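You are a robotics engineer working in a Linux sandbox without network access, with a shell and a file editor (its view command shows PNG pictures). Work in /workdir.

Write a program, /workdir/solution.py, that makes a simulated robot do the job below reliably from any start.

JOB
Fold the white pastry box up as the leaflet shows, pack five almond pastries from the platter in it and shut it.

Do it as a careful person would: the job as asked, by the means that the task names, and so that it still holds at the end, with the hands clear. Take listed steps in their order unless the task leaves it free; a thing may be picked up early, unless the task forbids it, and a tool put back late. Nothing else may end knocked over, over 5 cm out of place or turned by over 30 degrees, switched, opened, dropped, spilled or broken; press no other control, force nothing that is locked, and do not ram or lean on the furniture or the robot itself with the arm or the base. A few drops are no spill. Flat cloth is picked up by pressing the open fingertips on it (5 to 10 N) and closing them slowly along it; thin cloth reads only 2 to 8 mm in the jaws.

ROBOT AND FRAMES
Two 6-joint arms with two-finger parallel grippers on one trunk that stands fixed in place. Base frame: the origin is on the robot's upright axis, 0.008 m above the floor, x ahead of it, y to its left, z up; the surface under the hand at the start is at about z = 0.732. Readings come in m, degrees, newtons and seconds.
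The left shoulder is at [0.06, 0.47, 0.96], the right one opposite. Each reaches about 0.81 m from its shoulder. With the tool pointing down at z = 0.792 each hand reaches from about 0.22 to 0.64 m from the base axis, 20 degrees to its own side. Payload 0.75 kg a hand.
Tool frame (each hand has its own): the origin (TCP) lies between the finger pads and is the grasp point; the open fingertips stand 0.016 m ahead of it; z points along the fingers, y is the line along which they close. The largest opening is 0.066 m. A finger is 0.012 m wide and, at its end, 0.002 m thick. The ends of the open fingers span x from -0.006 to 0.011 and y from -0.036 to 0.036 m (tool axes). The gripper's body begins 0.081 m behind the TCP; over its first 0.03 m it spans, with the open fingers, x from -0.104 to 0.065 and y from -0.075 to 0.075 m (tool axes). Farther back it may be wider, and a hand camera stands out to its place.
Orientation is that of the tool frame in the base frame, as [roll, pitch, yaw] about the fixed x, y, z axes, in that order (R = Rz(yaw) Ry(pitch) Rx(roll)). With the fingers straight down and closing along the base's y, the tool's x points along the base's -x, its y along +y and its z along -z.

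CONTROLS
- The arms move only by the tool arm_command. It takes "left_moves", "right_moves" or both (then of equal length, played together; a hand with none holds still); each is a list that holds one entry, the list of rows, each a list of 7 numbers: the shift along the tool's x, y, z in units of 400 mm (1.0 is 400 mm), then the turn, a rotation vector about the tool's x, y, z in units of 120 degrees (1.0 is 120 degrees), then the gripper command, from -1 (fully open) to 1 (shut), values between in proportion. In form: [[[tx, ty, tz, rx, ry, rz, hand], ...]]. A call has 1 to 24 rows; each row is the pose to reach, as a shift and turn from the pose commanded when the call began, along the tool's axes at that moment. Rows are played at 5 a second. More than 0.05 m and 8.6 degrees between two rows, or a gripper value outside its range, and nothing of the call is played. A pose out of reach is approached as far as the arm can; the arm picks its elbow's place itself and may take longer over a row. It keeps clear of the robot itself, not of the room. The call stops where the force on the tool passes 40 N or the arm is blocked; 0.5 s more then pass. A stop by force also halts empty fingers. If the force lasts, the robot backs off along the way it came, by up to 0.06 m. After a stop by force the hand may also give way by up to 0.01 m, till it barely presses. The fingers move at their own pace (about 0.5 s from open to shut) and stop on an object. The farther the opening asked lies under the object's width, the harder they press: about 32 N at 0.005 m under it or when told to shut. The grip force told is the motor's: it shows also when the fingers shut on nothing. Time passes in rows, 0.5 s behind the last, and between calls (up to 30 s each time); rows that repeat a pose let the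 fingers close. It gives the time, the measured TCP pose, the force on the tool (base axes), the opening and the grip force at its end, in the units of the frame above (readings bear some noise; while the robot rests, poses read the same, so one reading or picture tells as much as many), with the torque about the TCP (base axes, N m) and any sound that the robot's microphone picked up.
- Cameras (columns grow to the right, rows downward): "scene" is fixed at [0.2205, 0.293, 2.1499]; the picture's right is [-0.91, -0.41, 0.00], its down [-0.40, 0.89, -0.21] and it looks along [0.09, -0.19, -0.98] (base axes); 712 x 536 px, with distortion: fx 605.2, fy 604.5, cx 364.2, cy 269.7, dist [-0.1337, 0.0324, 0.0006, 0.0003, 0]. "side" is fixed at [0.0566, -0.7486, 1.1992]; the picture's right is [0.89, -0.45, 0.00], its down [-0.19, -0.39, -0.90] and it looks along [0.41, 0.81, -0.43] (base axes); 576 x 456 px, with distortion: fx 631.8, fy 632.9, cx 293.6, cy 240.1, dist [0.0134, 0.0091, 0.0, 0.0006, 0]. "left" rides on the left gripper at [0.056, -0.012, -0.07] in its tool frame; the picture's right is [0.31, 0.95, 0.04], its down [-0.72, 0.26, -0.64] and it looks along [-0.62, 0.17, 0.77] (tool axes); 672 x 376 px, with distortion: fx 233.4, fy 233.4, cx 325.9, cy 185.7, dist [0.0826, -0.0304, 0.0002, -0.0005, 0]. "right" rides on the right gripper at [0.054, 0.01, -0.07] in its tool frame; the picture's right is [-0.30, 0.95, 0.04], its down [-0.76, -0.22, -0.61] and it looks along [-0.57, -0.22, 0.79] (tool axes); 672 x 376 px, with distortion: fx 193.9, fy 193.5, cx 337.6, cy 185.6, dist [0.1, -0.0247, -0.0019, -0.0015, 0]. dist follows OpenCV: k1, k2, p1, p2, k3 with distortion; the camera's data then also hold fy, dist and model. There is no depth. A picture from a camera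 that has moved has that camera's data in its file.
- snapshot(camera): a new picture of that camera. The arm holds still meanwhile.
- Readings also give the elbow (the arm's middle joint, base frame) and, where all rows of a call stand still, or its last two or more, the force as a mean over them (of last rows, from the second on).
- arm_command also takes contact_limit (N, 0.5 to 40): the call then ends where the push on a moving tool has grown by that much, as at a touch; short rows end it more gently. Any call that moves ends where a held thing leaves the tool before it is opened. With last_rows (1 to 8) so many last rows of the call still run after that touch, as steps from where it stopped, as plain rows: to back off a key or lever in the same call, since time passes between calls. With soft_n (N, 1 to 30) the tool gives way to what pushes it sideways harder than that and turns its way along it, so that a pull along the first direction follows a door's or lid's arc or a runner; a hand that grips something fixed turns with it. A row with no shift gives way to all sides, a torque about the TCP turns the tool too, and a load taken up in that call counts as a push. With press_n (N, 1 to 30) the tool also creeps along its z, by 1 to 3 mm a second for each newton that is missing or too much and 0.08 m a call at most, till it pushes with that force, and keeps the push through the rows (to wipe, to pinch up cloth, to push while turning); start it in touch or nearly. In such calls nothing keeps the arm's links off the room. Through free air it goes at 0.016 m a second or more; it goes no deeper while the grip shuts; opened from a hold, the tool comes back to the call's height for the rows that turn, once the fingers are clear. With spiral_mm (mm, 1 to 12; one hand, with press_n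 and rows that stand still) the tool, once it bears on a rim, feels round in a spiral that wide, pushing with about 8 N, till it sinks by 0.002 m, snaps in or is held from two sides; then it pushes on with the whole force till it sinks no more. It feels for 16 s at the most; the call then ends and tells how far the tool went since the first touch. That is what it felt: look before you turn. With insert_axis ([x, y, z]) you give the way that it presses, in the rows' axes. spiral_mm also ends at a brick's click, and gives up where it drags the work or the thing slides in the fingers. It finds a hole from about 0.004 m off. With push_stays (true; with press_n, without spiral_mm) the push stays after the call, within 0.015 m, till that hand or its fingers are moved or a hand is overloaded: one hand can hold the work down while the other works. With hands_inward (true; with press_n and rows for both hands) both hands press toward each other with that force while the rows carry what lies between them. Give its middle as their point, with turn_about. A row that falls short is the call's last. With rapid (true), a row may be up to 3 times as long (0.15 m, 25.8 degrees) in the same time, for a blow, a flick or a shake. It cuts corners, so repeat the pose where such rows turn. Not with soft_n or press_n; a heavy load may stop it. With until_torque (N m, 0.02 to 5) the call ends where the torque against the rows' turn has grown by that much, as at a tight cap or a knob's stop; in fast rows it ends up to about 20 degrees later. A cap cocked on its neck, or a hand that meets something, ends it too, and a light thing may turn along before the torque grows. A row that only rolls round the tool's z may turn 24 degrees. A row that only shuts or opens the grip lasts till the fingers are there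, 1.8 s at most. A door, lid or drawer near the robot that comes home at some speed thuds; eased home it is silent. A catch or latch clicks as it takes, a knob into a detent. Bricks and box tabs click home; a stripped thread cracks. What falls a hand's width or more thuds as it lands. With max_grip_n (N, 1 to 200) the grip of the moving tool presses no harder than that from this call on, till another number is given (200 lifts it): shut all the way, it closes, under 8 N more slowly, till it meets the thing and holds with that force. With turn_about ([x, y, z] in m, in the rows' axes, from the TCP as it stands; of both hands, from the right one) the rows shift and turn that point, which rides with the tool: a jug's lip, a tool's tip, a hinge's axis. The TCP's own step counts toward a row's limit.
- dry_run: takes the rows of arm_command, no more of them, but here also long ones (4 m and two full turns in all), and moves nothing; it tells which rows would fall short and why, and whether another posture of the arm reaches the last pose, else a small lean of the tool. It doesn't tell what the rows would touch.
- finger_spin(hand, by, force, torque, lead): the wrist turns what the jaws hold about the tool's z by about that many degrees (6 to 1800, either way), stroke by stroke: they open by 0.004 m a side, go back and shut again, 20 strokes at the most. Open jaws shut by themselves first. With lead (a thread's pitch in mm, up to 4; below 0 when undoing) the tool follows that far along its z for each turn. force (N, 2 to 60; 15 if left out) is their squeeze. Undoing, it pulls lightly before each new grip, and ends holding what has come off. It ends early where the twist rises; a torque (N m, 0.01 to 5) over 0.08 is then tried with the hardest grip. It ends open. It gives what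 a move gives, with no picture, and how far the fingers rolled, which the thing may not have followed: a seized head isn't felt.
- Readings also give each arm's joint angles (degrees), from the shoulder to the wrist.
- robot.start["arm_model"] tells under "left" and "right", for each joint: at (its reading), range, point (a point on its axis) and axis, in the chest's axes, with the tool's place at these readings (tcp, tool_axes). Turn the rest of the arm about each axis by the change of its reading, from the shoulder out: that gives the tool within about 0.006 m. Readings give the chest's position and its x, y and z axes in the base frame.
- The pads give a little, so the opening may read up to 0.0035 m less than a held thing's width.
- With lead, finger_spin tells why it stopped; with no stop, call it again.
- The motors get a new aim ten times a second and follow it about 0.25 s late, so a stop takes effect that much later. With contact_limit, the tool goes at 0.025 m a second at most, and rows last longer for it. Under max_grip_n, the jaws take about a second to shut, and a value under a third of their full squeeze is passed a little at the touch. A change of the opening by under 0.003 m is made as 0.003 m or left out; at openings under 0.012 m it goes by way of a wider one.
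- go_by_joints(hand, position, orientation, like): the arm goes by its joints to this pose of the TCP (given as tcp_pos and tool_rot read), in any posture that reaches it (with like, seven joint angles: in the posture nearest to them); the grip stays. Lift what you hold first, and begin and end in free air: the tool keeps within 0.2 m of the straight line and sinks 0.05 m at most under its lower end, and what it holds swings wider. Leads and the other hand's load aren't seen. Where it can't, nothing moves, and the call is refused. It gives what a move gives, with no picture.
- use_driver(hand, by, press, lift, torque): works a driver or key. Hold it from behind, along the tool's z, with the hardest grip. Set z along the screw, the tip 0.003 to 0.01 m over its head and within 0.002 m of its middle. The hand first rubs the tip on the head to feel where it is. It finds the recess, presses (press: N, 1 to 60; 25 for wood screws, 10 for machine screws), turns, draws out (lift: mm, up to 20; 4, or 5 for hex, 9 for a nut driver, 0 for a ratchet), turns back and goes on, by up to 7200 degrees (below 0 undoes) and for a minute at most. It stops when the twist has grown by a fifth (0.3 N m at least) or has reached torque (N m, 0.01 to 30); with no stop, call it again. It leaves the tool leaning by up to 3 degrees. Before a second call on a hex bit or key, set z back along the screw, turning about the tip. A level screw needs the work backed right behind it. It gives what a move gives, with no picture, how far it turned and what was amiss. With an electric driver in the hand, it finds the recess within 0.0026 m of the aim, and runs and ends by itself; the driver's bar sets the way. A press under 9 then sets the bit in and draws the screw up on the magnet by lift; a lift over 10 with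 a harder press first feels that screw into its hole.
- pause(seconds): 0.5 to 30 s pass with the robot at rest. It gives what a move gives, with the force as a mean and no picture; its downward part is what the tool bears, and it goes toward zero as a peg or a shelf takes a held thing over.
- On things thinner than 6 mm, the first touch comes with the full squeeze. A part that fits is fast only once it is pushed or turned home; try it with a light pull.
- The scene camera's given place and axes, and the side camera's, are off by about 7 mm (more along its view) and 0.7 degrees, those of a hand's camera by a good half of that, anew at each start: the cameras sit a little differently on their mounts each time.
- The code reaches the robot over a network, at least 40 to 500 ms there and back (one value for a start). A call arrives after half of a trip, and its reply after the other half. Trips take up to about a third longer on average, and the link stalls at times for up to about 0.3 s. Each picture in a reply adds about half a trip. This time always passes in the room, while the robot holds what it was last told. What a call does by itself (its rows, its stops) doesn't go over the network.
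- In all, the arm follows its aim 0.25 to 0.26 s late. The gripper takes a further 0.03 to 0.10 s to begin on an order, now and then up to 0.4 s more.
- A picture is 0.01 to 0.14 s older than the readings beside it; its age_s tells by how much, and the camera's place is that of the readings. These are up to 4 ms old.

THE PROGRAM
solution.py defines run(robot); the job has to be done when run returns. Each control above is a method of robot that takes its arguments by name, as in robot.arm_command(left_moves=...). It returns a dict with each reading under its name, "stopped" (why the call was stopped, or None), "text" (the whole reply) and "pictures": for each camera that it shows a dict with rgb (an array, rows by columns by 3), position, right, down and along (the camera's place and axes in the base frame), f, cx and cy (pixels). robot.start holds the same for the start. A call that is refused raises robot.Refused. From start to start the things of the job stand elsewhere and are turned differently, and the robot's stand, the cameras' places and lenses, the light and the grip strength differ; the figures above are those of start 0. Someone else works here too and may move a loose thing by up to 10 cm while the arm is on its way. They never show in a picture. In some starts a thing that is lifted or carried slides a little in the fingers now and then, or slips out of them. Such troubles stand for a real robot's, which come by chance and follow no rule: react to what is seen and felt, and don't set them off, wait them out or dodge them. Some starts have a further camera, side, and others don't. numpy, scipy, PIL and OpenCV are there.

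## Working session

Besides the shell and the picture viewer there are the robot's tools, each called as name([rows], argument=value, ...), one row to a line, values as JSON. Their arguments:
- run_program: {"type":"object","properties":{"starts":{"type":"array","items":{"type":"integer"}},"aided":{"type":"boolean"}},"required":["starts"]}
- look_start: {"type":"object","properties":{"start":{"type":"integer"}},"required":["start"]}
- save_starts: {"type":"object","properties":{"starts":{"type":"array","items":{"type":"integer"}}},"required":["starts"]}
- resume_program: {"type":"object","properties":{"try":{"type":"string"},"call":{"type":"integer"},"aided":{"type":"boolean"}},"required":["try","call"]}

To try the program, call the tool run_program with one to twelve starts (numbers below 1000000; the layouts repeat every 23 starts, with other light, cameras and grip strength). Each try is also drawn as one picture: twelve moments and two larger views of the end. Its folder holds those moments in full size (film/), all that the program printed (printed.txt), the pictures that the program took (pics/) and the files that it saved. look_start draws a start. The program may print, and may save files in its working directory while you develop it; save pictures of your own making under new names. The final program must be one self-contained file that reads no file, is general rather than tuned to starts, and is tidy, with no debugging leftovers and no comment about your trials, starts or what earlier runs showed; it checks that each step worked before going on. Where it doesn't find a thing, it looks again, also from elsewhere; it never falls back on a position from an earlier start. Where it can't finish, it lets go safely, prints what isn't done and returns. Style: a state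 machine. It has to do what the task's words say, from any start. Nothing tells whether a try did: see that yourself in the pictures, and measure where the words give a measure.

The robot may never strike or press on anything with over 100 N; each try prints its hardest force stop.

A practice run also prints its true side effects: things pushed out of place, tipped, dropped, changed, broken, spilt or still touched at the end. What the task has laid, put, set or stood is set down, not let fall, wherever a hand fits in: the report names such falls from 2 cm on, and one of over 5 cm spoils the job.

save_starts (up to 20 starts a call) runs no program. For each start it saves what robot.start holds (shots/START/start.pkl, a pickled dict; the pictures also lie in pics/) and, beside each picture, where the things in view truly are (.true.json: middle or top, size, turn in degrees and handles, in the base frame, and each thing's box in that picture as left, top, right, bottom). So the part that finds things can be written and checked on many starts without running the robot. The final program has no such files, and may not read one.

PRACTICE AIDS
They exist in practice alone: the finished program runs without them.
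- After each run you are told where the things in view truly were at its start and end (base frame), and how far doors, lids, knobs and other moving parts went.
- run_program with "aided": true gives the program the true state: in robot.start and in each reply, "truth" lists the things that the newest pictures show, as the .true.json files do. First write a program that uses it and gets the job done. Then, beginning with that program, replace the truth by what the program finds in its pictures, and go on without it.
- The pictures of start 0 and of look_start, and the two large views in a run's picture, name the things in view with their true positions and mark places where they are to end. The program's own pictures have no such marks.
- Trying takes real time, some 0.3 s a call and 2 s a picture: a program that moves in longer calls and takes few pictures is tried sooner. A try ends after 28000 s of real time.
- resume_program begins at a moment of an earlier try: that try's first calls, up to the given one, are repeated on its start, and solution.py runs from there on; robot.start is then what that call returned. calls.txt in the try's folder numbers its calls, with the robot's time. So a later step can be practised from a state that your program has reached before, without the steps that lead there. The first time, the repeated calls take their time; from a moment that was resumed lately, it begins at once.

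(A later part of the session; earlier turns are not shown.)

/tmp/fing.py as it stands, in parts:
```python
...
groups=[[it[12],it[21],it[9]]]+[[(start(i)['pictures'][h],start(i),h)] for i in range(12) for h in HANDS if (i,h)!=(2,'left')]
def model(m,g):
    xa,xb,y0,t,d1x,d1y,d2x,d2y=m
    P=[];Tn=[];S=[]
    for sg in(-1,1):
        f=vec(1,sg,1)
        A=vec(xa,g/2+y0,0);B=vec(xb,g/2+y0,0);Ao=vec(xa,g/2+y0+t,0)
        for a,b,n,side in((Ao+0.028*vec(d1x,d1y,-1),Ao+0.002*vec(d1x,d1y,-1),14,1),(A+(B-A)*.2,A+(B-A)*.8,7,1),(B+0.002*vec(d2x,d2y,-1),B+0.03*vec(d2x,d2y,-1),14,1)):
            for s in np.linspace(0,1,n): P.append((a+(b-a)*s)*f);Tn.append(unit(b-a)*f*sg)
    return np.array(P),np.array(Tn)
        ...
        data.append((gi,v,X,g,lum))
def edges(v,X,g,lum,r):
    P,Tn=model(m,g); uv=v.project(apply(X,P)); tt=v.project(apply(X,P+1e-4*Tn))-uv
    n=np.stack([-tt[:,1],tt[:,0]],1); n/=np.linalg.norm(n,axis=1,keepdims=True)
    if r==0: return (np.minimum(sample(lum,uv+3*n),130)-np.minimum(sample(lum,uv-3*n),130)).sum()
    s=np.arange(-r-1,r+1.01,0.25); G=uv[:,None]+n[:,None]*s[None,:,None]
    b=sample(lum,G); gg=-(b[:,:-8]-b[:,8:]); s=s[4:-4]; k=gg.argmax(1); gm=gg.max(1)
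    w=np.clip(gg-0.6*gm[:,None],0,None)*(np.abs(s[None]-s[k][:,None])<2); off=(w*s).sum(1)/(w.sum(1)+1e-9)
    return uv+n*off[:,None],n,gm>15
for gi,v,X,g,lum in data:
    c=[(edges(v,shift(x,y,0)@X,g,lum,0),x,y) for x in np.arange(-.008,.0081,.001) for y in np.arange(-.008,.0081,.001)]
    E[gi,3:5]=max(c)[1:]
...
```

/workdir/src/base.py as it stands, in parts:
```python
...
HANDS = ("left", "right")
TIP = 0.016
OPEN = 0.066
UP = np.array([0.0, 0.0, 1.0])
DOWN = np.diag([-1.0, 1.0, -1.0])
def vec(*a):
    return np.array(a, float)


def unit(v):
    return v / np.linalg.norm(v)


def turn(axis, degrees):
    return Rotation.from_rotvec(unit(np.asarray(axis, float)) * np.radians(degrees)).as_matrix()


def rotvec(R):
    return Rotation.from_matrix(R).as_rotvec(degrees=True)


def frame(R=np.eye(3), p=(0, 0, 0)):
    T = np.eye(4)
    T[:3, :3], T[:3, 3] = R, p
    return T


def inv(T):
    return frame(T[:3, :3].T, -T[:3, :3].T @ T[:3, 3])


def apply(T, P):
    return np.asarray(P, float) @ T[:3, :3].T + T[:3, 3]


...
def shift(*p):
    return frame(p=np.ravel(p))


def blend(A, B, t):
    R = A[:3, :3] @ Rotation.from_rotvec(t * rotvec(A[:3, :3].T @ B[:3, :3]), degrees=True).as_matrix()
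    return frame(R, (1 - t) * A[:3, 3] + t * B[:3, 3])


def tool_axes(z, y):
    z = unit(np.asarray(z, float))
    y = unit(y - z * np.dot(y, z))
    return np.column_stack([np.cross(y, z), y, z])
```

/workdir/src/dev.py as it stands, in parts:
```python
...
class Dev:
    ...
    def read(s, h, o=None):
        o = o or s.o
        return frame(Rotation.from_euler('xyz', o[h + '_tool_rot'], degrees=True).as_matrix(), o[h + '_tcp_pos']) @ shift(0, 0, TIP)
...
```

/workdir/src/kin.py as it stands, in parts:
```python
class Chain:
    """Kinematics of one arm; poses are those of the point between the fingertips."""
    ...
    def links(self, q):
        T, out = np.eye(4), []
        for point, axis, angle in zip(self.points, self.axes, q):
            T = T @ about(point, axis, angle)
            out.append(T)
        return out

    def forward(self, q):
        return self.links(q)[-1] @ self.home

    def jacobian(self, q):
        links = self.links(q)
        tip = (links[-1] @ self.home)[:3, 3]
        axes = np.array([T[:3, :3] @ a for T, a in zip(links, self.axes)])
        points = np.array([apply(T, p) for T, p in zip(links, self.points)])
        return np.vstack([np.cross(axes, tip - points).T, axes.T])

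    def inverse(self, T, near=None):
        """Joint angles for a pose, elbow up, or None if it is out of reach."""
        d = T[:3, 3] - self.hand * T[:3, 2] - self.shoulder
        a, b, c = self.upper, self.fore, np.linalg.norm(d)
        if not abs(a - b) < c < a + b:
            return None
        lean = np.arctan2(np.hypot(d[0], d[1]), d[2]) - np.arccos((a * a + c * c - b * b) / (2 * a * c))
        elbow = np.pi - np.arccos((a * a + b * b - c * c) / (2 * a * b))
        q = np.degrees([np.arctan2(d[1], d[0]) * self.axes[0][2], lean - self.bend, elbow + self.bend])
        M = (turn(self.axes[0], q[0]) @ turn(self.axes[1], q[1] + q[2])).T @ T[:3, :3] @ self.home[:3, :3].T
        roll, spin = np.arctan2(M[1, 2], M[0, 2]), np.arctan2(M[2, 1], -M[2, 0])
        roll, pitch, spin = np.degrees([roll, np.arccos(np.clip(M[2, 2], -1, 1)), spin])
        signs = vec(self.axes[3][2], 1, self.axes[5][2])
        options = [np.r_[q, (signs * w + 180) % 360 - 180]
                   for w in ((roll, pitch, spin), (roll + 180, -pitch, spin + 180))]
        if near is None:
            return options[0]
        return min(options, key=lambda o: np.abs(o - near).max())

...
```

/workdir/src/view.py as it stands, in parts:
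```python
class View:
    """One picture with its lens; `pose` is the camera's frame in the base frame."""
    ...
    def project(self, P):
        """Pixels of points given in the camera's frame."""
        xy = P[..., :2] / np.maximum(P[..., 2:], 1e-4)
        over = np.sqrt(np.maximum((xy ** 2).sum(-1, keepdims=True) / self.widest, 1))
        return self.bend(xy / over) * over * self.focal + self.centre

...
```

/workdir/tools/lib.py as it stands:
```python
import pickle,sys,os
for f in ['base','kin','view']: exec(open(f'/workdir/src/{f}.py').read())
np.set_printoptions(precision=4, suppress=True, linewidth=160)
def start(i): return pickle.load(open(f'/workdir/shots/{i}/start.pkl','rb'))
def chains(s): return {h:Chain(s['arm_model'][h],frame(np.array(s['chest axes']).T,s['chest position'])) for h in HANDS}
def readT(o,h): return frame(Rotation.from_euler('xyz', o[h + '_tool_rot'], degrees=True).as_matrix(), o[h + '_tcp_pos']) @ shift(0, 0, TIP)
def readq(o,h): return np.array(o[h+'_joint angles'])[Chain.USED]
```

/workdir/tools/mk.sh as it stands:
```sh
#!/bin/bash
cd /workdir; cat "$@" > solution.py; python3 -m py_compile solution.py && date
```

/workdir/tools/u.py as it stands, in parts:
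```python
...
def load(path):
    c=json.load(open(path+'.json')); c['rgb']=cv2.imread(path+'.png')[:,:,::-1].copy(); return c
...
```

```bash
cd /workdir && cat > /tmp/t.py <<'EOF'
exec(open('/workdir/tools/lib.py').read())
allv=pickle.load(open('/tmp/allv.pkl','rb')); Bs=pickle.load(open('tools/boxes.pkl','rb'))
D=lambda x:frame(Rotation.from_rotvec(x[:3],degrees=True).as_matrix(),x[3:]/1000)
def grav(c,q):
    Ls=c.links(q); ax=[T[:3,:3]@a for T,a in zip(Ls,c.axes)]; pt=[apply(T,p) for T,p in zip(Ls,c.points)]
    tip=Ls[-1]@c.home
    ms=[(1,0.8,(pt[1]+2*pt[2])/3),(2,0.73,(pt[2]+pt[4])/2),(4,0.8,apply(tip,[0,0,-0.12]))]
    return np.array([sum(np.cross(p-pt[j],-9.81*m*UP)@ax[j] for k,m,p in ms if k>=j) for j in range(6)])
if __name__=='__main__':
  for (st,h),V in allv.items():
    c=chains(start(st))[h]; V=[x for x in V if x['tag']=='view']
    for x in V: x['g']=grav(c,x['q'])
    dq=np.diff([x['q']-x['lag'] for x in V],axis=0); lag=np.array([x['lag'] for x in V])[1:]; g=np.array([x['g'] for x in V])[1:]
    print(st,h,' | '.join(f"{np.median(lag[dq[:,j]>0,j]):.2f} {np.median(lag[dq[:,j]<0,j]):.2f}" for j in range(6)))
    if h=='right': continue
    V=[x for x in V if x['res']<0.2 and x['n']>100]
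    for name,use in (('off',[]),('off+grav',['g']),('off+lag',['l']),('off+grav+lag',['g','l']),('off+g+sign',['g','s'])):
        def f(p,raw=False):
            r=[];e=[]
            for x in V:
                q=x['q']+p[:6]+p[18:24]*x['g']*('g' in use)+p[24:30]*(np.tanh(x['lag']/0.15)*('l' in use)+np.tanh(x['g']/0.05)*('s' in use))
                T=c.forward(q)@inv(c.forward(x['q']))@x['T']
                X=inv(T@D(p[6:12])@x['cam'])@Bs[st]@D(p[12:18])
                a=apply(X,x['pts'][::8]);b=apply(x['X'],x['pts'][::8])
                r.append(((a/np.linalg.norm(a,axis=1)[:,None]-b/np.linalg.norm(b,axis=1)[:,None])*200/np.sqrt(len(a))).ravel())
                E=x['cam']@X@inv(x['X'])@inv(x['cam']); e.append(np.r_[E[:3,3]*1000,rotvec(E[:3,:3])])
            if raw: return np.array(e)
            return np.r_[np.concatenate(r),0.3*p/np.r_[[3]*6,[.3]*3,[4]*3,.05,.05,.2,.5,.5,.5,[1]*12]]
        o=optimize.least_squares(f,np.zeros(30)); p=o.x
        print('  ',name,len(V),f(p,True).std(0).round(2),'off',p[:6].round(1),'cam',p[6:12].round(1),'box',p[12:18].round(1),'g',p[19:23].round(2),'l',p[24:30].round(2))
EOF
python3 /tmp/t.py; cp /tmp/t.py /tmp/cal.py
```

```text
2 left -0.15 0.20 | 0.14 2.07 | -0.25 0.85 | -0.34 0.27 | -0.38 0.30 | -0.25 0.08
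   off 18 [0.55 0.54 0.53 0.15 0.16 0.09] off [ 0.6  0.1  0.  -1.8 -0.2  0.9] cam [ 0.2 -0.5 -0.   1.5  4.2 -2.9] box [-0.1  0.  -0.  -0.5  0.4 -0.2] g [0. 0. 0. 0.] l [0. 0. 0. 0. 0. 0.]
   off+grav 18 [0.54 0.52 0.52 0.12 0.19 0.08] off [ 0.6  0.4 -0.  -1.8 -0.2  0.9] cam [ 0.2 -0.5 -0.   1.6  4.2 -3.8] box [-0.1  0.  -0.  -0.3  0.3 -0.1] g [-0.01 -0.03 -0.36 -0.15] l [0. 0. 0. 0. 0. 0.]
   off+lag 18 [0.51 0.52 0.52 0.14 0.16 0.08] off [ 0.6  0.1  0.  -1.8 -0.2  0.9] cam [ 0.2 -0.5 -0.   1.5  4.3 -2.9] box [-0.1  0.  -0.1 -0.5  0.4 -0.2] g [-0.  0.  0. -0.] l [-0.03  0.02  0.01 -0.03  0.02  0.02]
   off+grav+lag 18 [0.52 0.5  0.54 0.13 0.18 0.08] off [ 0.6  0.4  0.  -1.8 -0.2  0.9] cam [ 0.2 -0.5 -0.   1.6  4.3 -3.7] box [-0.1  0.  -0.1 -0.3  0.3 -0.1] g [-0.02 -0.03 -0.36 -0.16] l [-0.02  0.01  0.02  0.    0.03  0.01]
   off+g+sign 18 [0.56 0.54 0.52 0.12 0.19 0.08] off [ 0.6  0.4 -0.  -1.8 -0.2  0.9] cam [ 0.2 -0.5 -0.   1.6  4.3 -3.8] box [-0.1  0.  -0.  -0.3  0.3 -0.1] g [-0.01 -0.03 -0.09 -0.15] l [-0.    0.04 -0.   -0.07 -0.    0.  ]
2 right -0.15 0.14 | 0.37 2.58 | -0.01 1.05 | -0.50 0.35 | -0.18 -0.14 | -0.32 0.55
6 left -0.12 0.22 | 0.18 1.82 | -0.03 0.71 | -0.22 0.33 | -0.23 0.22 | -0.32 0.26
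   off 16 [0.81 1.01 1.32 0.18 0.15 0.2 ] off [ 0.4 -0.2  0.6 -0.1 -2.4 -3.9] cam [ 0.3  0.   0.   4.3 -3.9 -3.7] box [ 0.  -0.  -0.3  1.9 -2.1 -0.7] g [0. 0. 0. 0.] l [0. 0. 0. 0. 0. 0.]
   off+grav 16 [0.81 1.16 1.32 0.23 0.17 0.19] off [ 0.4 -1.   1.1 -0.2 -2.4 -3.9] cam [ 0.4  0.1  0.   4.1 -3.6 -3.5] box [-0.   0.  -0.3  1.3 -1.3 -0.2] g [ 0.07 -0.04  0.46  0.05] l [0. 0. 0. 0. 0. 0.]
   off+lag 16 [0.76 1.03 1.32 0.18 0.15 0.14] off [ 0.4 -0.2  0.6 -0.2 -2.3 -3.8] cam [ 0.3  0.   0.   4.3 -3.8 -3.3] box [-0.   0.  -0.3  1.8 -2.1 -0.8] g [ 0. -0.  0.  0.] l [0.05 0.   0.01 0.13 0.01 0.15]
   off+grav+lag 16 [0.83 1.17 1.3  0.22 0.18 0.15] off [ 0.4 -0.9  0.9 -0.2 -2.5 -3.9] cam [ 0.4  0.1  0.   4.2 -3.6 -3.9] box [-0.   0.  -0.3  1.2 -1.3 -0.2] g [ 0.07  0.04  0.12 -0.2 ] l [ 0.06 -0.01 -0.02  0.11  0.02  0.16]
   off+g+sign 16 [0.81 1.18 1.32 0.23 0.18 0.2 ] off [ 0.4 -0.9  1.  -0.2 -2.4 -3.9] cam [ 0.4  0.1  0.   4.2 -3.6 -3.4] box [-0.   0.  -0.3  1.2 -1.3 -0.2] g [ 0.07 -0.04 -0.15  0.17] l [ 0.   -0.1   0.11  0.16 -0.02  0.  ]
6 right -0.15 0.12 | 0.11 2.66 | 0.19 1.30 | -0.50 -0.08 | -0.57 0.08 | -0.11 0.40
9 left -0.23 0.14 | 0.19 2.25 | -0.46 1.06 | -0.21 0.32 | -0.51 0.39 | -0.38 0.31
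   off 14 [0.76 0.61 0.59 0.1  0.16 0.08] off [-0.7 -0.1  0.   1.1  0.9 -0.5] cam [-0.1 -0.2  0.  -3.6 -0.4 -0.2] box [-0.  -0.   0.4 -0.7  0.6 -0. ] g [0. 0. 0. 0.] l [0. 0. 0. 0. 0. 0.]
   off+grav 14 [0.78 0.66 0.61 0.11 0.17 0.07] off [-0.7  0.1  0.1  1.1  0.9 -0.5] cam [-0.2 -0.3  0.  -3.6 -0.5 -0.5] box [-0.  -0.   0.4 -0.6  0.3 -0.1] g [-0.01 -0.06 -0.17  0.04] l [0. 0. 0. 0. 0. 0.]
   off+lag 14 [0.78 0.58 0.6  0.1  0.16 0.09] off [-0.7 -0.1  0.   1.1  0.9 -0.5] cam [-0.1 -0.2  0.  -3.7 -0.5 -0.3] box [-0.  -0.   0.4 -0.7  0.5 -0.1] g [ 0.  0. -0. -0.] l [ 0.01 -0.01 -0.01  0.01 -0.    0.05]
   off+grav+lag 14 [0.79 0.63 0.59 0.11 0.17 0.07] off [-0.7  0.1 -0.   1.1  0.9 -0.5] cam [-0.1 -0.2  0.  -3.7 -0.5 -0.8] box [-0.  -0.   0.5 -0.5  0.2 -0.1] g [-0.02 -0.01 -0.29 -0.05] l [ 0.02 -0.   -0.01  0.04 -0.01  0.05]
   off+g+sign 14 [0.77 0.64 0.61 0.11 0.17 0.07] off [-0.7  0.1  0.1  1.1  0.9 -0.5] cam [-0.2 -0.3  0.  -3.6 -0.5 -0.5] box [-0.  -0.   0.4 -0.5  0.3 -0.1] g [-0.01 -0.04 -0.12 -0.11] l [ 0.    0.01  0.01 -0.02  0.04  0.  ]
9 right -0.12 0.14 | 0.09 1.91 | -0.24 0.57 | -0.44 -0.12 | -0.21 0.36 | -0.43 0.42
```

```bash
cd /workdir && cat > /tmp/t.py <<'EOF'
__name__='x'; exec(open('/tmp/cal.py').read())
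src=open('/tmp/fing.py').read()
exec(src[src.index('def model'):src.index('D=lambda')]); exec(src[src.index('def edges'):src.index('for gi,v,X,g,lum in data:\n    c=')])
data=[];E=[]
for gi,st in enumerate((2,6,9)):
    c=chains(start(st))['left']; VV=allv[st,'left']; V=[x for x in VV if x['tag']=='view' and x['res']<0.14 and x['n']>100]
    def f(p):
        r=[]
        for x in V:
            T=c.forward(x['q']+p[:6])@inv(c.forward(x['q']))@x['T']
            X=inv(T@D(p[6:12])@x['cam'])@Bs[st]@D(p[12:18])
            a=apply(X,x['pts'][::8]);b=apply(x['X'],x['pts'][::8])
            r.append(((a/np.linalg.norm(a,axis=1)[:,None]-b/np.linalg.norm(b,axis=1)[:,None])*200/np.sqrt(len(a))).ravel())
        return np.r_[np.concatenate(r),0.1*p/np.r_[[3]*6,[.3]*3,[4]*3,.05,.05,.2,.3,.3,.3]]
    p=optimize.least_squares(f,np.zeros(18),loss='soft_l1',f_scale=0.1).x; print(st,p.round(2))
    for x in VV:
        cam=D(p[6:12])@x['cam']
        if x['tag']=='press':
            T=inv(Bs[st]@D(p[12:18]))@c.forward(x['q']+p[:6]); Tv=inv(x['X'])@inv(cam)
            print('  press',x['F'],x['n'],x['res'].round(2),(T[:3,3]*1000).round(1),(Tv[:3,3]*1000).round(1),rotvec(Tv[:3,:3]@T[:3,:3].T).round(2))
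    L=pickle.load(open(f'runs/004_start{st}/log.pkl','rb'))
    for l in L:
        if l['tag']=='gap' and l['o']['left_finger_gap']>0.01:
            v=View(l['pic']); data.append((gi,v,inv(cam),l['o']['left_finger_gap'],cv2.GaussianBlur(v.rgb[...,0],(0,0),0.7)))
m=vec(0.0105,0.0,0,0.002,0.22,0.4,-0.33,0.09); E=np.zeros((3,6))
for r in(8,5,3,2):
    obs=[edges(v,X@D(E[gi]),g,lum,r) for gi,v,X,g,lum in data]
    def f(x):
        mm=x[:8];EE=x[8:].reshape(-1,6)
        return np.concatenate([((v.project(apply(X@D(EE[gi]),model(mm,g)[0]))-t)*n).sum(1)*ok for (gi,v,X,g,lum),(t,n,ok) in zip(data,obs)]+[(EE*0.5/vec(.1,.1,.1,.5,.5,.5)).ravel()])
    o=optimize.least_squares(f,np.r_[m,E.ravel()],loss='soft_l1',f_scale=1,x_scale='jac')
    m=o.x[:8];E=o.x[8:].reshape(-1,6); print(m*1000,np.median(abs(o.fun)))
print(E.round(2),[d[3] for d in data]); print(o.fun[:-18].reshape(-1,35).mean(0).round(2))
EOF
python3 /tmp/t.py
```

```text
2 [ 0.62  0.07  0.14 -1.72 -0.26  0.89  0.24 -0.54 -0.01  1.56  4.57 -2.75 -0.29  0.17 -0.05 -0.88  0.38 -0.14]
  press [-1.3  0.4  3.7] 137 0.12 [ -99.5 -117.9    9.9] [ -99.9 -117.5    9.8] [-0.03  0.04 -0.08]
  press [-0.7  2.2  7.5] 104 0.17 [ -99.7 -118.4    2. ] [-100.2 -118.3    1.8] [-0.04 -0.05 -0.07]
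  press [-6.7 12.2 24.8] 98 0.16 [ -98.7 -119.5    1.9] [-100.2 -118.     1.7] [-0.05 -0.07 -0.12]
  press [-9.9 16.1 27.9] 96 0.18 [ -97.6 -121.1    1.7] [ -99.9 -117.8    1.6] [-0.03 -0.1  -0.16]
6 [ 0.77 -0.02  0.35 -0.17 -2.29 -3.95  0.26  0.04  0.02  4.31 -3.91 -3.42 -0.   -0.02 -0.74  0.81 -4.88 -0.72]
  press [-3.6  7.   2.8] 179 0.08 [-103.3 -119.7    7.5] [-104.  -119.5    7.6] [-0.14  0.01 -0.07]
  press [0.  2.4 6.1] 173 0.09 [-102.7 -121.3    1.4] [-103.4 -120.8    1.3] [-0.11  0.   -0.11]
  press [-6.1 10.  18. ] 171 0.09 [-102.1 -123.2    1.1] [-103.9 -120.8    1.1] [-0.11  0.07 -0.22]
  press [-9.3 13.9 22.8] 170 0.1 [-101.7 -124.7    1.3] [-104.1 -121.     1.2] [-0.09  0.05 -0.24]
  press [-10.   17.2  27.1] 170 0.1 [-100.9 -126.7    1.1] [-103.5 -121.1    0.9] [-0.08  0.05 -0.28]
  press [-10.7  16.2  22.1] 170 0.1 [-100.9 -126.9    1.1] [-103.6 -121.1    0.9] [-0.1   0.06 -0.3 ]
  press [-7.4 11.3 15.1] 170 0.12 [-100.8 -126.8    1.1] [-103.5 -121.1    1. ] [-0.09  0.06 -0.31]
  press [-0.7  1.6  6.3] 170 0.1 [-101.5 -125.5    1.3] [-103.6 -121.2    1. ] [-0.13  0.03 -0.19]
  press [ 5.8 -7.6  0.4] 174 0.1 [-102.8 -121.3    1.1] [-103.7 -121.2    0.8] [-0.17 -0.04  0.16]
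9 [-0.82 -0.13  0.15  1.14  0.89 -0.5  -0.17 -0.26  0.01 -3.58 -0.6  -0.13  0.   -0.03  0.59 -0.32  1.58 -0.24]
  press [-1.   3.2  3.1] 102 0.1 [ -98.9 -110.3   10.2] [ -99.6 -109.7    9.6] [-0.07 -0.17  0.08]
  press [-4.9 11.3 10. ] 87 0.08 [ -99.2 -110.2    2.6] [-100.1 -109.     2.3] [-0.07 -0.07 -0.01]
  press [-6.5 19.  18.5] 76 0.09 [ -98.2 -113.3    2.6] [ -99.4 -109.3    2.1] [-0.    0.17 -0.35]
  press [-6.8 19.4 22.9] 74 0.1 [ -97.6 -115.6    2.4] [ -99.8 -109.3    2. ] [-0.07 -0.05 -0.23]
  press [-5.7 17.7 27.4] 65 0.1 [ -97.5 -116.9    2.3] [ -99.2 -109.3    2.1] [ 0.16  0.64 -0.76]
  press [-5.  14.8 22.8] 65 0.13 [ -97.2 -117.6    2.2] [ -99.2 -109.4    2.2] [ 0.16  0.71 -0.82]
  press [-4.  12.6 18. ] 65 0.15 [ -97.2 -117.6    2.2] [ -99.3 -109.4    2.1] [ 0.17  0.72 -0.81]
  press [-0.2  3.5  7.8] 65 0.12 [ -97.3 -117.3    2.3] [ -99.3 -109.5    2.1] [ 0.17  0.64 -0.72]
  press [-2.8  4.5  0.2] 90 0.11 [ -98.8 -111.2    2.5] [-100.1 -106.3    1.8] [ 0.03  0.16 -0.27]
[   8.1814   -1.5993    0.0619    1.8446  206.7814  434.2748 -343.6244   95.3273] 0.12936673593945586
[   8.1931   -1.6151    0.0544    1.7574  203.7816  436.142  -345.0369   96.4349] 0.12443079713159963
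[   8.2116   -1.5698    0.0538    1.7309  203.5719  437.0579 -346.2088   96.2808] 0.11871875718065773
[   8.2203   -1.5552    0.0536    1.7283  203.4406  437.3022 -346.9059   96.3505] 0.11926573287950806
[[ 0.15 -0.03 -0.04  0.11 -0.36  0.01]
 [-0.05  0.   -0.01 -0.01  0.62 -1.55]
 [-0.17  0.03 -0.07 -0.1   0.54  0.37]] [0.066, 0.0499, 0.03, 0.0149, 0.066, 0.05, 0.03, 0.0152, 0.0661, 0.0502, 0.03, 0.0148]
[ 0.04 -0.02  0.    0.01  0.04  0.01 -0.03 -0.   -0.01  0.    0.03  0.02  0.03 -0.    0.03 -0.03 -0.04 -0.04 -0.06 -0.08 -0.1  -0.13 -0.06  0.05  0.03  0.01
 -0.    0.02  0.   -0.    0.01  0.02  0.03 -0.01 -0.03]
```

```bash
cd /workdir && cat > /tmp/t.py <<'EOF'
__name__='x'; exec(open('/tmp/cal.py').read())
obs=[(0,(527,66),-1),(2,(79,377),1),(3,(125,386),1),(1,(416,493),1),(7,(100,381),1)]
def f(p): return np.concatenate([ (lambda v:v.project(apply(inv(v.pose),p*vec(1,s,1)))-uv)(View(start(i)['pictures']['scene'])) for i,uv,s in obs])
o=optimize.least_squares(f,vec(0.2,0.55,0.83),loss='soft_l1'); print(o.x,o.fun.round(1))
# lag model
for h in HANDS:
  for j in (1,2,4):
    for st in (2,6,9):
        c=chains(start(st))[h]; V=[x for x in allv[st,h] if x['tag']=='view']
        dq=np.diff([x['q']-x['lag'] for x in V],axis=0); lag=np.array([x['lag'] for x in V])[1:]; g=np.array([grav(c,x['q']) for x in V])[1:]
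        if j==1 or st==2: print(h,j,st,'inc',sorted((round(a,1),round(b,1)) for a,b,d in zip(g[:,j].tolist(),lag[:,j].tolist(),dq[:,j]) if d>4),'dec',sorted((round(a,1),round(b,1)) for a,b,d in zip(g[:,j].tolist(),lag[:,j].tolist(),dq[:,j]) if d<-4))
ims=[start(i)['pictures']['side']['rgb'][...,::-1] for i in (1,2,4,7,9,3)]
im=np.vstack([np.hstack(ims[:3]),np.hstack(ims[3:])]); cv2.imwrite('pics/a.png',(255*(im/255.)**0.6).astype(np.uint8))
EOF
python3 /tmp/t.py
```

```text
[0.1779 0.6264 0.7975] [ 0.4 -0.3 10.4 15.3  1.4 -8.2 -6.6  7.3 -1.2  3. ]
left 1 2 inc [(5.8, -0.4), (6.9, 2.4), (7.4, -0.2), (7.5, 0.2), (7.7, 0.3), (7.9, 2.2), (8.3, 0.2), (8.5, 0.1)] dec [(3.7, 1.7), (4.7, 2.0), (4.9, 1.9), (5.0, 2.1), (5.3, 2.1), (5.5, 2.1), (5.9, 2.2), (7.9, 2.9)]
left 1 6 inc [(4.4, -0.1), (5.0, 0.1), (5.7, 0.2), (5.9, 0.2), (6.6, 0.2), (7.1, 0.3), (7.6, 0.4), (8.1, 2.1), (8.7, 0.0)] dec [(2.5, 1.2), (4.1, 1.4), (5.1, 2.0), (5.3, 0.2), (5.4, 1.7), (5.8, 2.2), (6.0, 2.0), (6.5, 2.2)]
left 1 9 inc [(5.0, 0.2), (6.1, 0.0), (6.7, 0.3), (6.9, 0.3), (7.0, -0.2), (8.0, 0.4), (8.2, 0.1), (8.3, 2.4), (9.0, 0.1)] dec [(2.7, 1.6), (4.8, 2.4), (4.9, 2.2), (5.4, 2.3), (6.2, 2.4), (6.4, 2.2), (7.1, 2.6), (7.3, 2.6)]
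left 2 2 inc [(2.1, -0.3), (2.3, -0.3), (2.5, -0.5), (2.6, -0.3), (2.6, -0.1), (2.8, -0.1), (3.1, -0.0), (3.2, -0.3)] dec [(2.3, 1.2), (2.5, 0.7), (2.9, -0.1), (2.9, 0.5), (2.9, 0.9), (3.0, 0.9), (3.0, 1.1), (3.1, -0.4), (3.1, 0.8), (3.1, 1.4)]
left 4 2 inc [(-0.4, -0.5), (-0.3, -0.8), (-0.3, -0.5), (-0.3, -0.3), (-0.3, 0.2), (-0.2, -1.0), (-0.2, 0.5), (-0.1, -0.3)] dec [(-0.4, 0.2), (-0.3, -0.4), (-0.3, 0.5), (-0.2, 0.3), (-0.1, 0.3), (-0.1, 0.3), (-0.1, 0.3), (-0.1, 0.5), (-0.0, 0.0), (0.2, 0.1), (0.2, 0.3)]
right 1 2 inc [(8.5, 0.1), (8.8, 0.6), (9.2, 0.4)] dec [(7.5, 0.7), (7.7, 2.6), (8.1, 2.7), (8.9, 3.0)]
right 1 6 inc [(8.5, 0.0), (9.2, 0.1)] dec [(7.4, 2.6), (8.1, 2.8), (8.9, 1.5)]
right 1 9 inc [(4.9, 0.1), (6.8, -0.4), (8.5, 3.4)] dec [(4.5, 1.8), (5.1, 2.0), (5.3, 1.7), (6.3, 2.5), (7.6, 2.8)]
right 2 2 inc [(3.1, -0.0), (3.2, 0.1), (3.5, -0.0), (3.5, -0.0)] dec [(3.3, 0.4), (3.5, 1.0), (3.5, 1.1), (3.5, 1.3)]
right 4 2 inc [(0.0, -0.4), (0.0, 0.1)] dec [(-0.1, -0.5), (0.2, 0.0), (0.2, 0.3), (0.3, -0.2)]
```

View /workdir/pics/a.png

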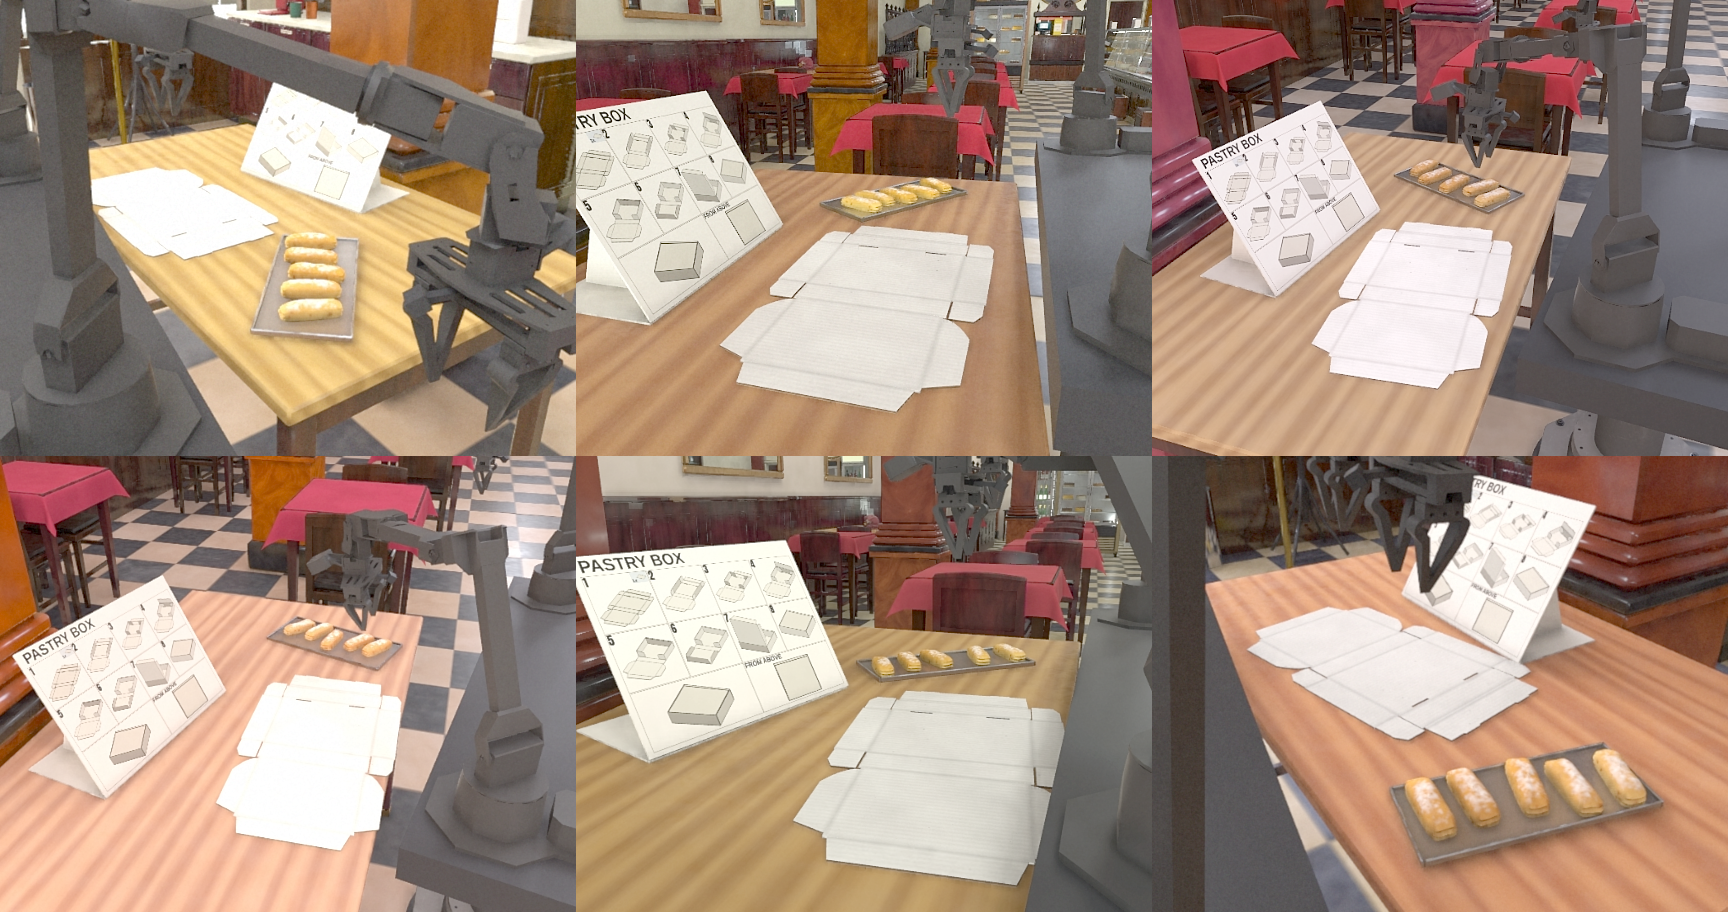

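```bash
cd /workdir
cp /tmp/fit0.py /tmp/cal.py /tmp/fing.py tools/
python3 - <<'EOF'
s=open('/workdir/src/base.py').read()
s=s.replace('''    return Rotation.from_rotvec(unit(np.asarray(axis, float)) * np.radians(degrees)).as_matrix()''','''    x, y, z = unit(np.asarray(axis, float))
    K, a = np.array([[0, -z, y], [z, 0, -x], [-y, x, 0]]), np.radians(degrees)
    return np.eye(3) + np.sin(a) * K + (1 - np.cos(a)) * K @ K''')
s+='''

def sin(degrees):
    return np.sin(np.radians(degrees))


def cos(degrees):
    return np.cos(np.radians(degrees))
'''
open('/workdir/src/base.py','w').write(s)
s=open('/workdir/src/kin.py').read()
s=s.replace('''    def inverse(self''','''    def weight(self, q):
        """Rough torque of gravity on the shoulder and the elbow."""
        links = self.links(q)
        elbow, wrist = apply(links[2], self.points[2]), apply(links[4], self.points[4])
        masses = ((0.8, (self.shoulder + 2 * elbow) / 3), (0.73, (elbow + wrist) / 2),
                  (0.8, apply(links[-1] @ self.home, [0, 0, -0.12])))
        out = links[0][:3, 0]
        return [9.81 * sum(m * (p - joint) @ out for m, p in masses[k:])
                for k, joint in enumerate((self.shoulder, elbow))]

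    def inverse(self''')
open('/workdir/src/kin.py','w').write(s)
EOF
cat > src/arm.py <<'EOF'


class Trouble(Exception):
    """A step did not work out."""


class Arm:
    """One arm: its calibration, its last command and its last reading."""

    STIFFNESS = vec(3.0, 4.0, 3.5, 2.0, 2.5, 0.5)

    def __init__(self, name, start):
        self.name = name
        self.chain = Chain(start["arm_model"][name], frame(np.array(start["chest axes"]).T, start["chest position"]))
        self.offset = np.zeros(6)
        self.read(start)
        self.mount = inv(self.chain.forward(self.q)) @ View(start["pictures"][name]).pose
        self.aim_gap = self.gap
        self.assume(self.q)

    def read(self, reply):
        R = Rotation.from_euler("xyz", reply[self.name + "_tool_rot"], degrees=True).as_matrix()
        angles = np.array(reply[self.name + "_joint angles"])[Chain.USED]
        q = self.chain.inverse(frame(R, reply[self.name + "_tcp_pos"]) @ shift(0, 0, TIP), angles)
        self.q = angles if q is None or np.abs(q - angles).max() > 1.5 else q
        self.gap = reply[self.name + "_finger_gap"]
        self.grip = reply[self.name + "_finger_force"]
        self.force = np.array(reply[self.name + "_ft_force"])

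    def assume(self, q):
        """Take q as what the motors are now told."""
        self.told, self.wanted = q.copy(), self.q.copy()
        self.slack, self.trim = np.full(6, 0.5), np.zeros(6)
        self.aim, self.aim_push = self.pose, np.zeros(3)

    @property
    def pose(self):
        return self.chain.forward(self.q + self.offset)

    def angles(self, T):
        q = self.chain.inverse(T)
        return None if q is None else q - self.offset

    def margin(self, T):
        """Degrees to the nearest joint limit or to the stretched wrist; negative out of reach."""
        q = self.angles(T)
        if q is None:
            return -90.0
        return float(min((q - self.chain.range[:, 0]).min(), (self.chain.range[:, 1] - q).min(), q[4] - 6))

    def lag(self, q):
        """How far friction leaves each joint off its command, going up and going down."""
        shoulder, elbow = self.chain.weight(q)
        return (vec(-0.15, 0.2, 0.25 * elbow - 0.85, -0.3, -0.3, -0.3),
                vec(0.15, 0.25 * shoulder + 0.55, 0.3 * elbow - 0.1, 0.3, 0.3, 0.3))

    def command(self, T, push):
        """Motor angles that bring the tool to T with the given push, allowing for friction."""
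        if self.margin(T) < 0:
            raise Trouble(f"a pose is out of the {self.name} arm's reach")
        q = self.angles(T)
        self.slack = np.clip(self.slack - (q - self.wanted) / 0.12, 0, 1)
        rising, falling = self.lag(q)
        self.wanted, self.aim, self.aim_push = q, T, push
        load = self.chain.jacobian(q)[:3].T @ push / self.STIFFNESS
        q = q - rising - self.slack * (falling - rising) + load + self.trim
        return np.clip(q, self.chain.range[:, 0] + 0.5, self.chain.range[:, 1] - 0.5)


class Path:
    """Steps (pose, finger gap, push) for one arm, five a second."""

    def __init__(self, arm):
        self.arm, self.steps = arm, []

    @property
    def end(self):
        return self.steps[-1] if self.steps else (self.arm.aim, self.arm.aim_gap, self.arm.aim_push)

    def to(self, T=None, gap=None, push=None, step=0.035, degrees=7.0, rows=1):
        A, gap0, push0 = self.end
        T, gap = A if T is None else T, gap0 if gap is None else gap
        push = push0 if push is None else np.asarray(push, float) * np.ones(3)
        rows = int(np.ceil(max(rows, np.linalg.norm(T[:3, 3] - A[:3, 3]) / step,
                               np.linalg.norm(rotvec(A[:3, :3].T @ T[:3, :3])) / degrees)))
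        for t in np.arange(1, rows + 1) / rows:
            self.steps.append((blend(A, T, t), gap0 + t * (gap - gap0), push0 + t * (push - push0)))
        return self


class Rig:
    """Both arms and the cameras."""

    def __init__(self, robot):
        self.robot = robot
        self.left, self.right = self.arms = [Arm(name, robot.start) for name in HANDS]
        self.heard = ""

    def take(self, reply):
        for arm in self.arms:
            arm.read(reply)
        self.heard += " ".join(line for line in reply["text"].split("\n") if "sound" in line)
        return reply

    def rows(self, arm, motors, gaps):
        home, rows = inv(arm.chain.forward(arm.told) @ shift(0, 0, -TIP)), []
        for q, gap in zip(motors, gaps):
            D = home @ arm.chain.forward(q) @ shift(0, 0, -TIP)
            rows.append([*(D[:3, 3] / 0.4).tolist(), *(rotvec(D[:3, :3]) / 120).tolist(),
                         float(np.clip(1 - 2 * gap / OPEN, -1, 1))])
        arm.told, arm.aim_gap = motors[-1], gaps[-1]
        return [rows]

    def play(self, *paths, **options):
        """Play the paths together."""
        count = max(len(path.steps) for path in paths)
        tracks = [[np.r_[path.arm.told, path.arm.aim_gap]] for path in paths]
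        for k in range(count):
            goals, parts = [], 1
            for path, track in zip(paths, tracks):
                T, gap, push = path.steps[k] if k < len(path.steps) else path.end
                goals.append(np.r_[path.arm.command(T, push), gap])
                A, B = (path.arm.chain.forward(q[:6]) @ shift(0, 0, -TIP) for q in (track[-1], goals[-1]))
                parts = max(parts, np.linalg.norm(B[:3, 3] - A[:3, 3]) / 0.046,
                            np.linalg.norm(rotvec(A[:3, :3].T @ B[:3, :3])) / 7.8)
            for goal, track in zip(goals, tracks):
                track.extend(np.linspace(track[-1], goal, int(np.ceil(parts)) + 1)[1:])
        for k in range(1, len(tracks[0]), 20):
            moves = {}
            for path, track in zip(paths, tracks):
                part = np.array(track[k:k + 20])
                moves[path.arm.name + "_moves"] = self.rows(path.arm, part[:, :6], part[:, 6])
            reply = self.take(self.robot.arm_command(**moves, **options))
            if reply["stopped"]:
                for path in paths:
                    path.arm.assume(path.arm.q)
                raise Trouble(str(reply["stopped"]))

    def settle(self, arm, within=0.0008, tries=4):
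        """Trim the command till the tool is at its aim (in free air)."""
        for _ in range(tries):
            if np.linalg.norm(arm.pose[:3, 3] - arm.aim[:3, 3]) < within:
                return
            error = arm.wanted - arm.q
            turned = (np.abs(error) > 0.06) & ((error < 0) != (arm.slack > 0.5))
            arm.slack = np.where(turned, np.where(error < 0, 0.85, 0.15), arm.slack)
            arm.trim = np.clip(arm.trim + np.where(turned, 0, error), -1, 1)
            self.play(Path(arm).to())

    def jump(self, arm, T):
        """Go to a pose by the joints, which also makes the command known exactly."""
        q = arm.angles(T)
        tcp = arm.chain.forward(q) @ shift(0, 0, -TIP)
        self.take(self.robot.go_by_joints(
            hand=arm.name, position=tcp[:3, 3].tolist(), like=np.insert(q, 2, 0).tolist(),
            orientation=Rotation.from_matrix(tcp[:3, :3]).as_euler("xyz", degrees=True).tolist()))
        arm.assume(q)

    def look(self, camera):
        view = View(self.robot.snapshot(camera=camera)["pictures"][camera])
        for arm in self.arms:
            if arm.name == camera:
                view.q, view.gap, view.pose = arm.q, arm.gap, arm.pose @ arm.mount
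        return view
EOF
cat > src/dev.py <<'EOF'


import pickle, json, time, traceback
np.set_printoptions(precision=4, suppress=True, linewidth=160)
_out = open('out.txt', 'w')
def P(*a): print(*a, file=_out, flush=True)
def mm(x): return (np.asarray(x) * 1000).round(1)

class Spy:
    def __init__(s, robot):
        s.r = robot; s.start = robot.start; s.Refused = robot.Refused; s.n = 0; s.T = {}; s.all = []; s.upd(robot.start)
    def upd(s, o):
        s.o = o; s.now = {}; s.all = o.get('truth') or []
        for t in s.all:
            if 'box' in t['name']: s.T[t['name'][17:]] = t; s.now[t['name'][17:]] = t
    def __getattr__(s, name):
        def f(**kw):
            s.n += 1; o = getattr(s.r, name)(**kw); s.upd(o)
            extra = [l for l in o['text'].split('\n') if l and not l.startswith(('time_s', 'left_', 'right_', 'chest', 'left joints', 'right joints'))]
            if extra and name != 'snapshot': P('   !', s.n, *extra)
            return o
        return f
    def box(s):
        t = s.T['']; yaw = t['yaw']
        if 'left side' in s.now and 'right side' in s.now:
            d = np.array(s.now['right side']['pivot']) - s.now['left side']['pivot']; yaw = np.degrees(np.arctan2(d[1], d[0]))
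        return frame(turn(UP, yaw), t['centre'])
    def angles(s):
        return ' '.join(f"{''.join(w[0] for w in k.split())}={t['now']}" for k, t in sorted(s.now.items()) if abs(t.get('now', 0)) > 0.4)
    def say(s, tag, *arms):
        B = s.box(); b = s.T['']
        P(f'{s.n:3d} {tag:9s}', *[f"{a.name[0]}{mm((inv(B)@a.pose)[:3,3])} err{mm(B[:3,:3].T@(a.pose[:3,3]-a.aim[:3,3]))}{(B[:3,:3].T@rotvec(a.pose[:3,:3]@a.aim[:3,:3].T)).round(1)} F{a.force.round().astype(int)} g{a.gap*1000:.1f}/{a.grip}" for a in arms],
          f"B{mm(B[:3,3]).astype(int)}{b['yaw']:.0f}/{b['tilt']}", s.angles())

def D6(x): return frame(Rotation.from_rotvec(x[:3], degrees=True).as_matrix(), np.array(x[3:]) / 1000)
EOF
cat > exp/e3.py <<'EOF'
def run(robot):
    s=Spy(robot); rig=Rig(s); L=rig.left
    rig.jump(L,frame(DOWN,(0.4,0.3,0.95)))
    L.offset=vec(0.62,0.07,0.14,-1.72,-0.26,0.89); L.mount=D6([0.24,-0.54,-0.01,1.56,4.57,-2.75])@L.mount; L.assume(L.told)
    B=frame(turn(UP,-0.5),(0.4108,0.1997,0.7415))
    def pose(sin_,z,phi,gap,v=0.0):
        # inner finger tip at distance sin_ outward of near hinge, height z above table
        n=vec(-1,0,0); y=n*cos(phi)+UP*sin(phi); zt=n*sin(phi)-UP*cos(phi)
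        p=vec(-0.1115,v,-0.0015)+n*sin_+UP*z+y*gap/2
        return B@frame(tool_axes(zt,-y),p)
    def go(tag,*a,**k):
        rig.play(Path(L).to(*a,**k)); s.say(tag,L)
    go('above',pose(-0.007,0.04,-3,0.066))
    rig.look('side')
    go('low',pose(-0.007,0.008,-3,0.066),step=0.01)
    rig.settle(L); s.say('settled',L)
    go('touch',pose(-0.007,0.003,-3,0.066),push=(0,0,-4),step=0.003)
    go('press',push=(0,0,-8))
    for g in(0.062,0.058,0.0545):
        go(f'g{g}',pose(-0.007,0.003,-3,g),g)
    rig.look('left')
    for phi in(0,5,10,15,20,25,30,35,40):
        go(f'phi{phi}',pose(-0.007,0.003,phi,g),g)
    rig.look('left');rig.look('side')
    for g in(0.058,0.062,0.066):
        go(f'g{g}',pose(-0.007,0.003,phi,g),g)
    rig.take(s.pause(seconds=2));s.say('2s',L)
    rig.take(s.pause(seconds=10));s.say('10s',L)
    go('back',pose(-0.007,0.003,0,g),g)
    for g in(0.058,0.05,0.04,0.03,0.02,0.012):
        go(f'g{g}',pose(-0.007,0.003,10,g),g)
    rig.look('left')
    for g in(0.02,0.03,0.05):
        go(f'g{g}',pose(-0.007,0.003,10,g),g)
    rig.take(s.pause(seconds=2));s.say('2s',L)
    rig.take(s.pause(seconds=10));s.say('10s',L)
    rig.take(s.pause(seconds=30));s.say('30s',L)
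EOF
tools/mk.sh src/base.py src/kin.py src/view.py src/arm.py src/dev.py exp/e3.py
```

```text
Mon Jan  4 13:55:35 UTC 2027
```

run_program(starts=[2], aided=true)

```text
start 2: the program ran to its end; ended at 109 s after 44 calls; force stops 0; side effects: pillow box is still touched; picture: runs/005_start2/film.png
truly, at the start (base frame, m): white pastry box middle [0.411, 0.2, 0.741], turned 0.0 degrees; almond pastry middle [0.442, -0.242, 0.756], turned -24.0 degrees; white pastry box inside top [0.411, 0.201, 0.743], turned 0.0 degrees; almond pastry middle [0.414, -0.311, 0.756], turned 137.0 degrees; almond pastry middle [0.486, -0.195, 0.756], turned -28.0 degrees; almond pastry middle [0.548, -0.107, 0.756], turned -23.0 degrees; almond pastry middle [0.532, -0.158, 0.756], turned 157.0 degrees; white pastry box left front ear middle [0.274, 0.083, 0.741], turned to -0.0 degrees (shut 90.0, open 0.0); white pastry box front wall middle [0.41, 0.083, 0.741], turned to -0.0 degrees (shut 90.0, open 0.0); white pastry box wall top middle [0.41, 0.055, 0.741], turned to -0.0 degrees (shut 90.0, open 0.0); white pastry box left side middle [0.275, 0.201, 0.741], turned to 0.0 degrees (shut 90.0, open 0.0); white pastry box inner wall middle [0.41, 0.028, 0.741], turned to -0.0 degrees (shut 90.0, open 0.0); platter middle [0.49, -0.202, 0.745], turned 145.0 degrees; white pastry box left back ear middle [0.276, 0.316, 0.741], turned to 0.0 degrees (shut 90.0, open 0.0); white pastry box back wall middle [0.412, 0.316, 0.741], turned to -0.0 degrees (shut 90.0, open 0.0); white pastry box right front ear middle [0.546, 0.081, 0.741], turned to -0.0 degrees (shut 90.0, open 0.0)
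truly, at the end (base frame, m): white pastry box middle [0.421, 0.199, 0.741], turned 0.0 degrees; almond pastry middle [0.442, -0.242, 0.756], turned -24.0 degrees; white pastry box inside top [0.421, 0.201, 0.743], turned 0.0 degrees; almond pastry middle [0.414, -0.311, 0.756], turned 137.0 degrees; almond pastry middle [0.486, -0.195, 0.756], turned -28.0 degrees; almond pastry middle [0.548, -0.107, 0.756], turned -23.0 degrees; almond pastry middle [0.532, -0.158, 0.756], turned 157.0 degrees; white pastry box left side middle [0.284, 0.199, 0.741], turned to 0.1 degrees (shut 90.0, open 0.0); white pastry box left back ear middle [0.285, 0.315, 0.741], turned to 0.1 degrees (shut 90.0, open 0.0); white pastry box left front ear middle [0.284, 0.082, 0.741], turned to 0.0 degrees (shut 90.0, open 0.0); white pastry box back wall middle [0.421, 0.315, 0.741], turned to 0.0 degrees (shut 90.0, open 0.0); white pastry box front wall middle [0.42, 0.083, 0.741], turned to 0.0 degrees (shut 90.0, open 0.0); white pastry box wall top middle [0.42, 0.055, 0.741], turned to -0.0 degrees (shut 90.0, open 0.0); white pastry box inner wall middle [0.42, 0.027, 0.741], turned to -0.0 degrees (shut 90.0, open 0.0); white pastry box left lid wing middle [0.295, 0.43, 0.741], turned to 0.0 degrees (shut 90.0, open 0.0); white pastry box lid middle [0.421, 0.426, 0.741], turned to -0.0 degrees (shut 90.0, open 0.0)
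truly, parts that move: white pastry box left front ear turns from 90 (shut) to 0 (open) degrees: -0 at the start, -0 to -0 on the way, 0 at the end; white pastry box front wall turns from 90 (shut) to 0 (open) degrees: -0 at the start, -0 to -0 on the way, 0 at the end; white pastry box wall top turns from 90 (shut) to 0 (open) degrees: -0 at the start, -0 to -0 on the way, -0 at the end; white pastry box left side turns from 90 (shut) to 0 (open) degrees: 0 at the start, 0 to 0.1 on the way, 0.1 at the end; white pastry box inner wall turns from 90 (shut) to 0 (open) degrees: -0 at the start, -0 to -0 on the way, -0 at the end; white pastry box left back ear turns from 90 (shut) to 0 (open) degrees: 0 at the start, 0 to 0.1 on the way, 0.1 at the end; white pastry box back wall turns from 90 (shut) to 0 (open) degrees: -0 at the start, -0 to -0 on the way, 0 at the end; white pastry box right front ear turns from 90 (shut) to 0 (open) degrees: -0 at the start, -0 to -0 on the way, -0 at the end
```

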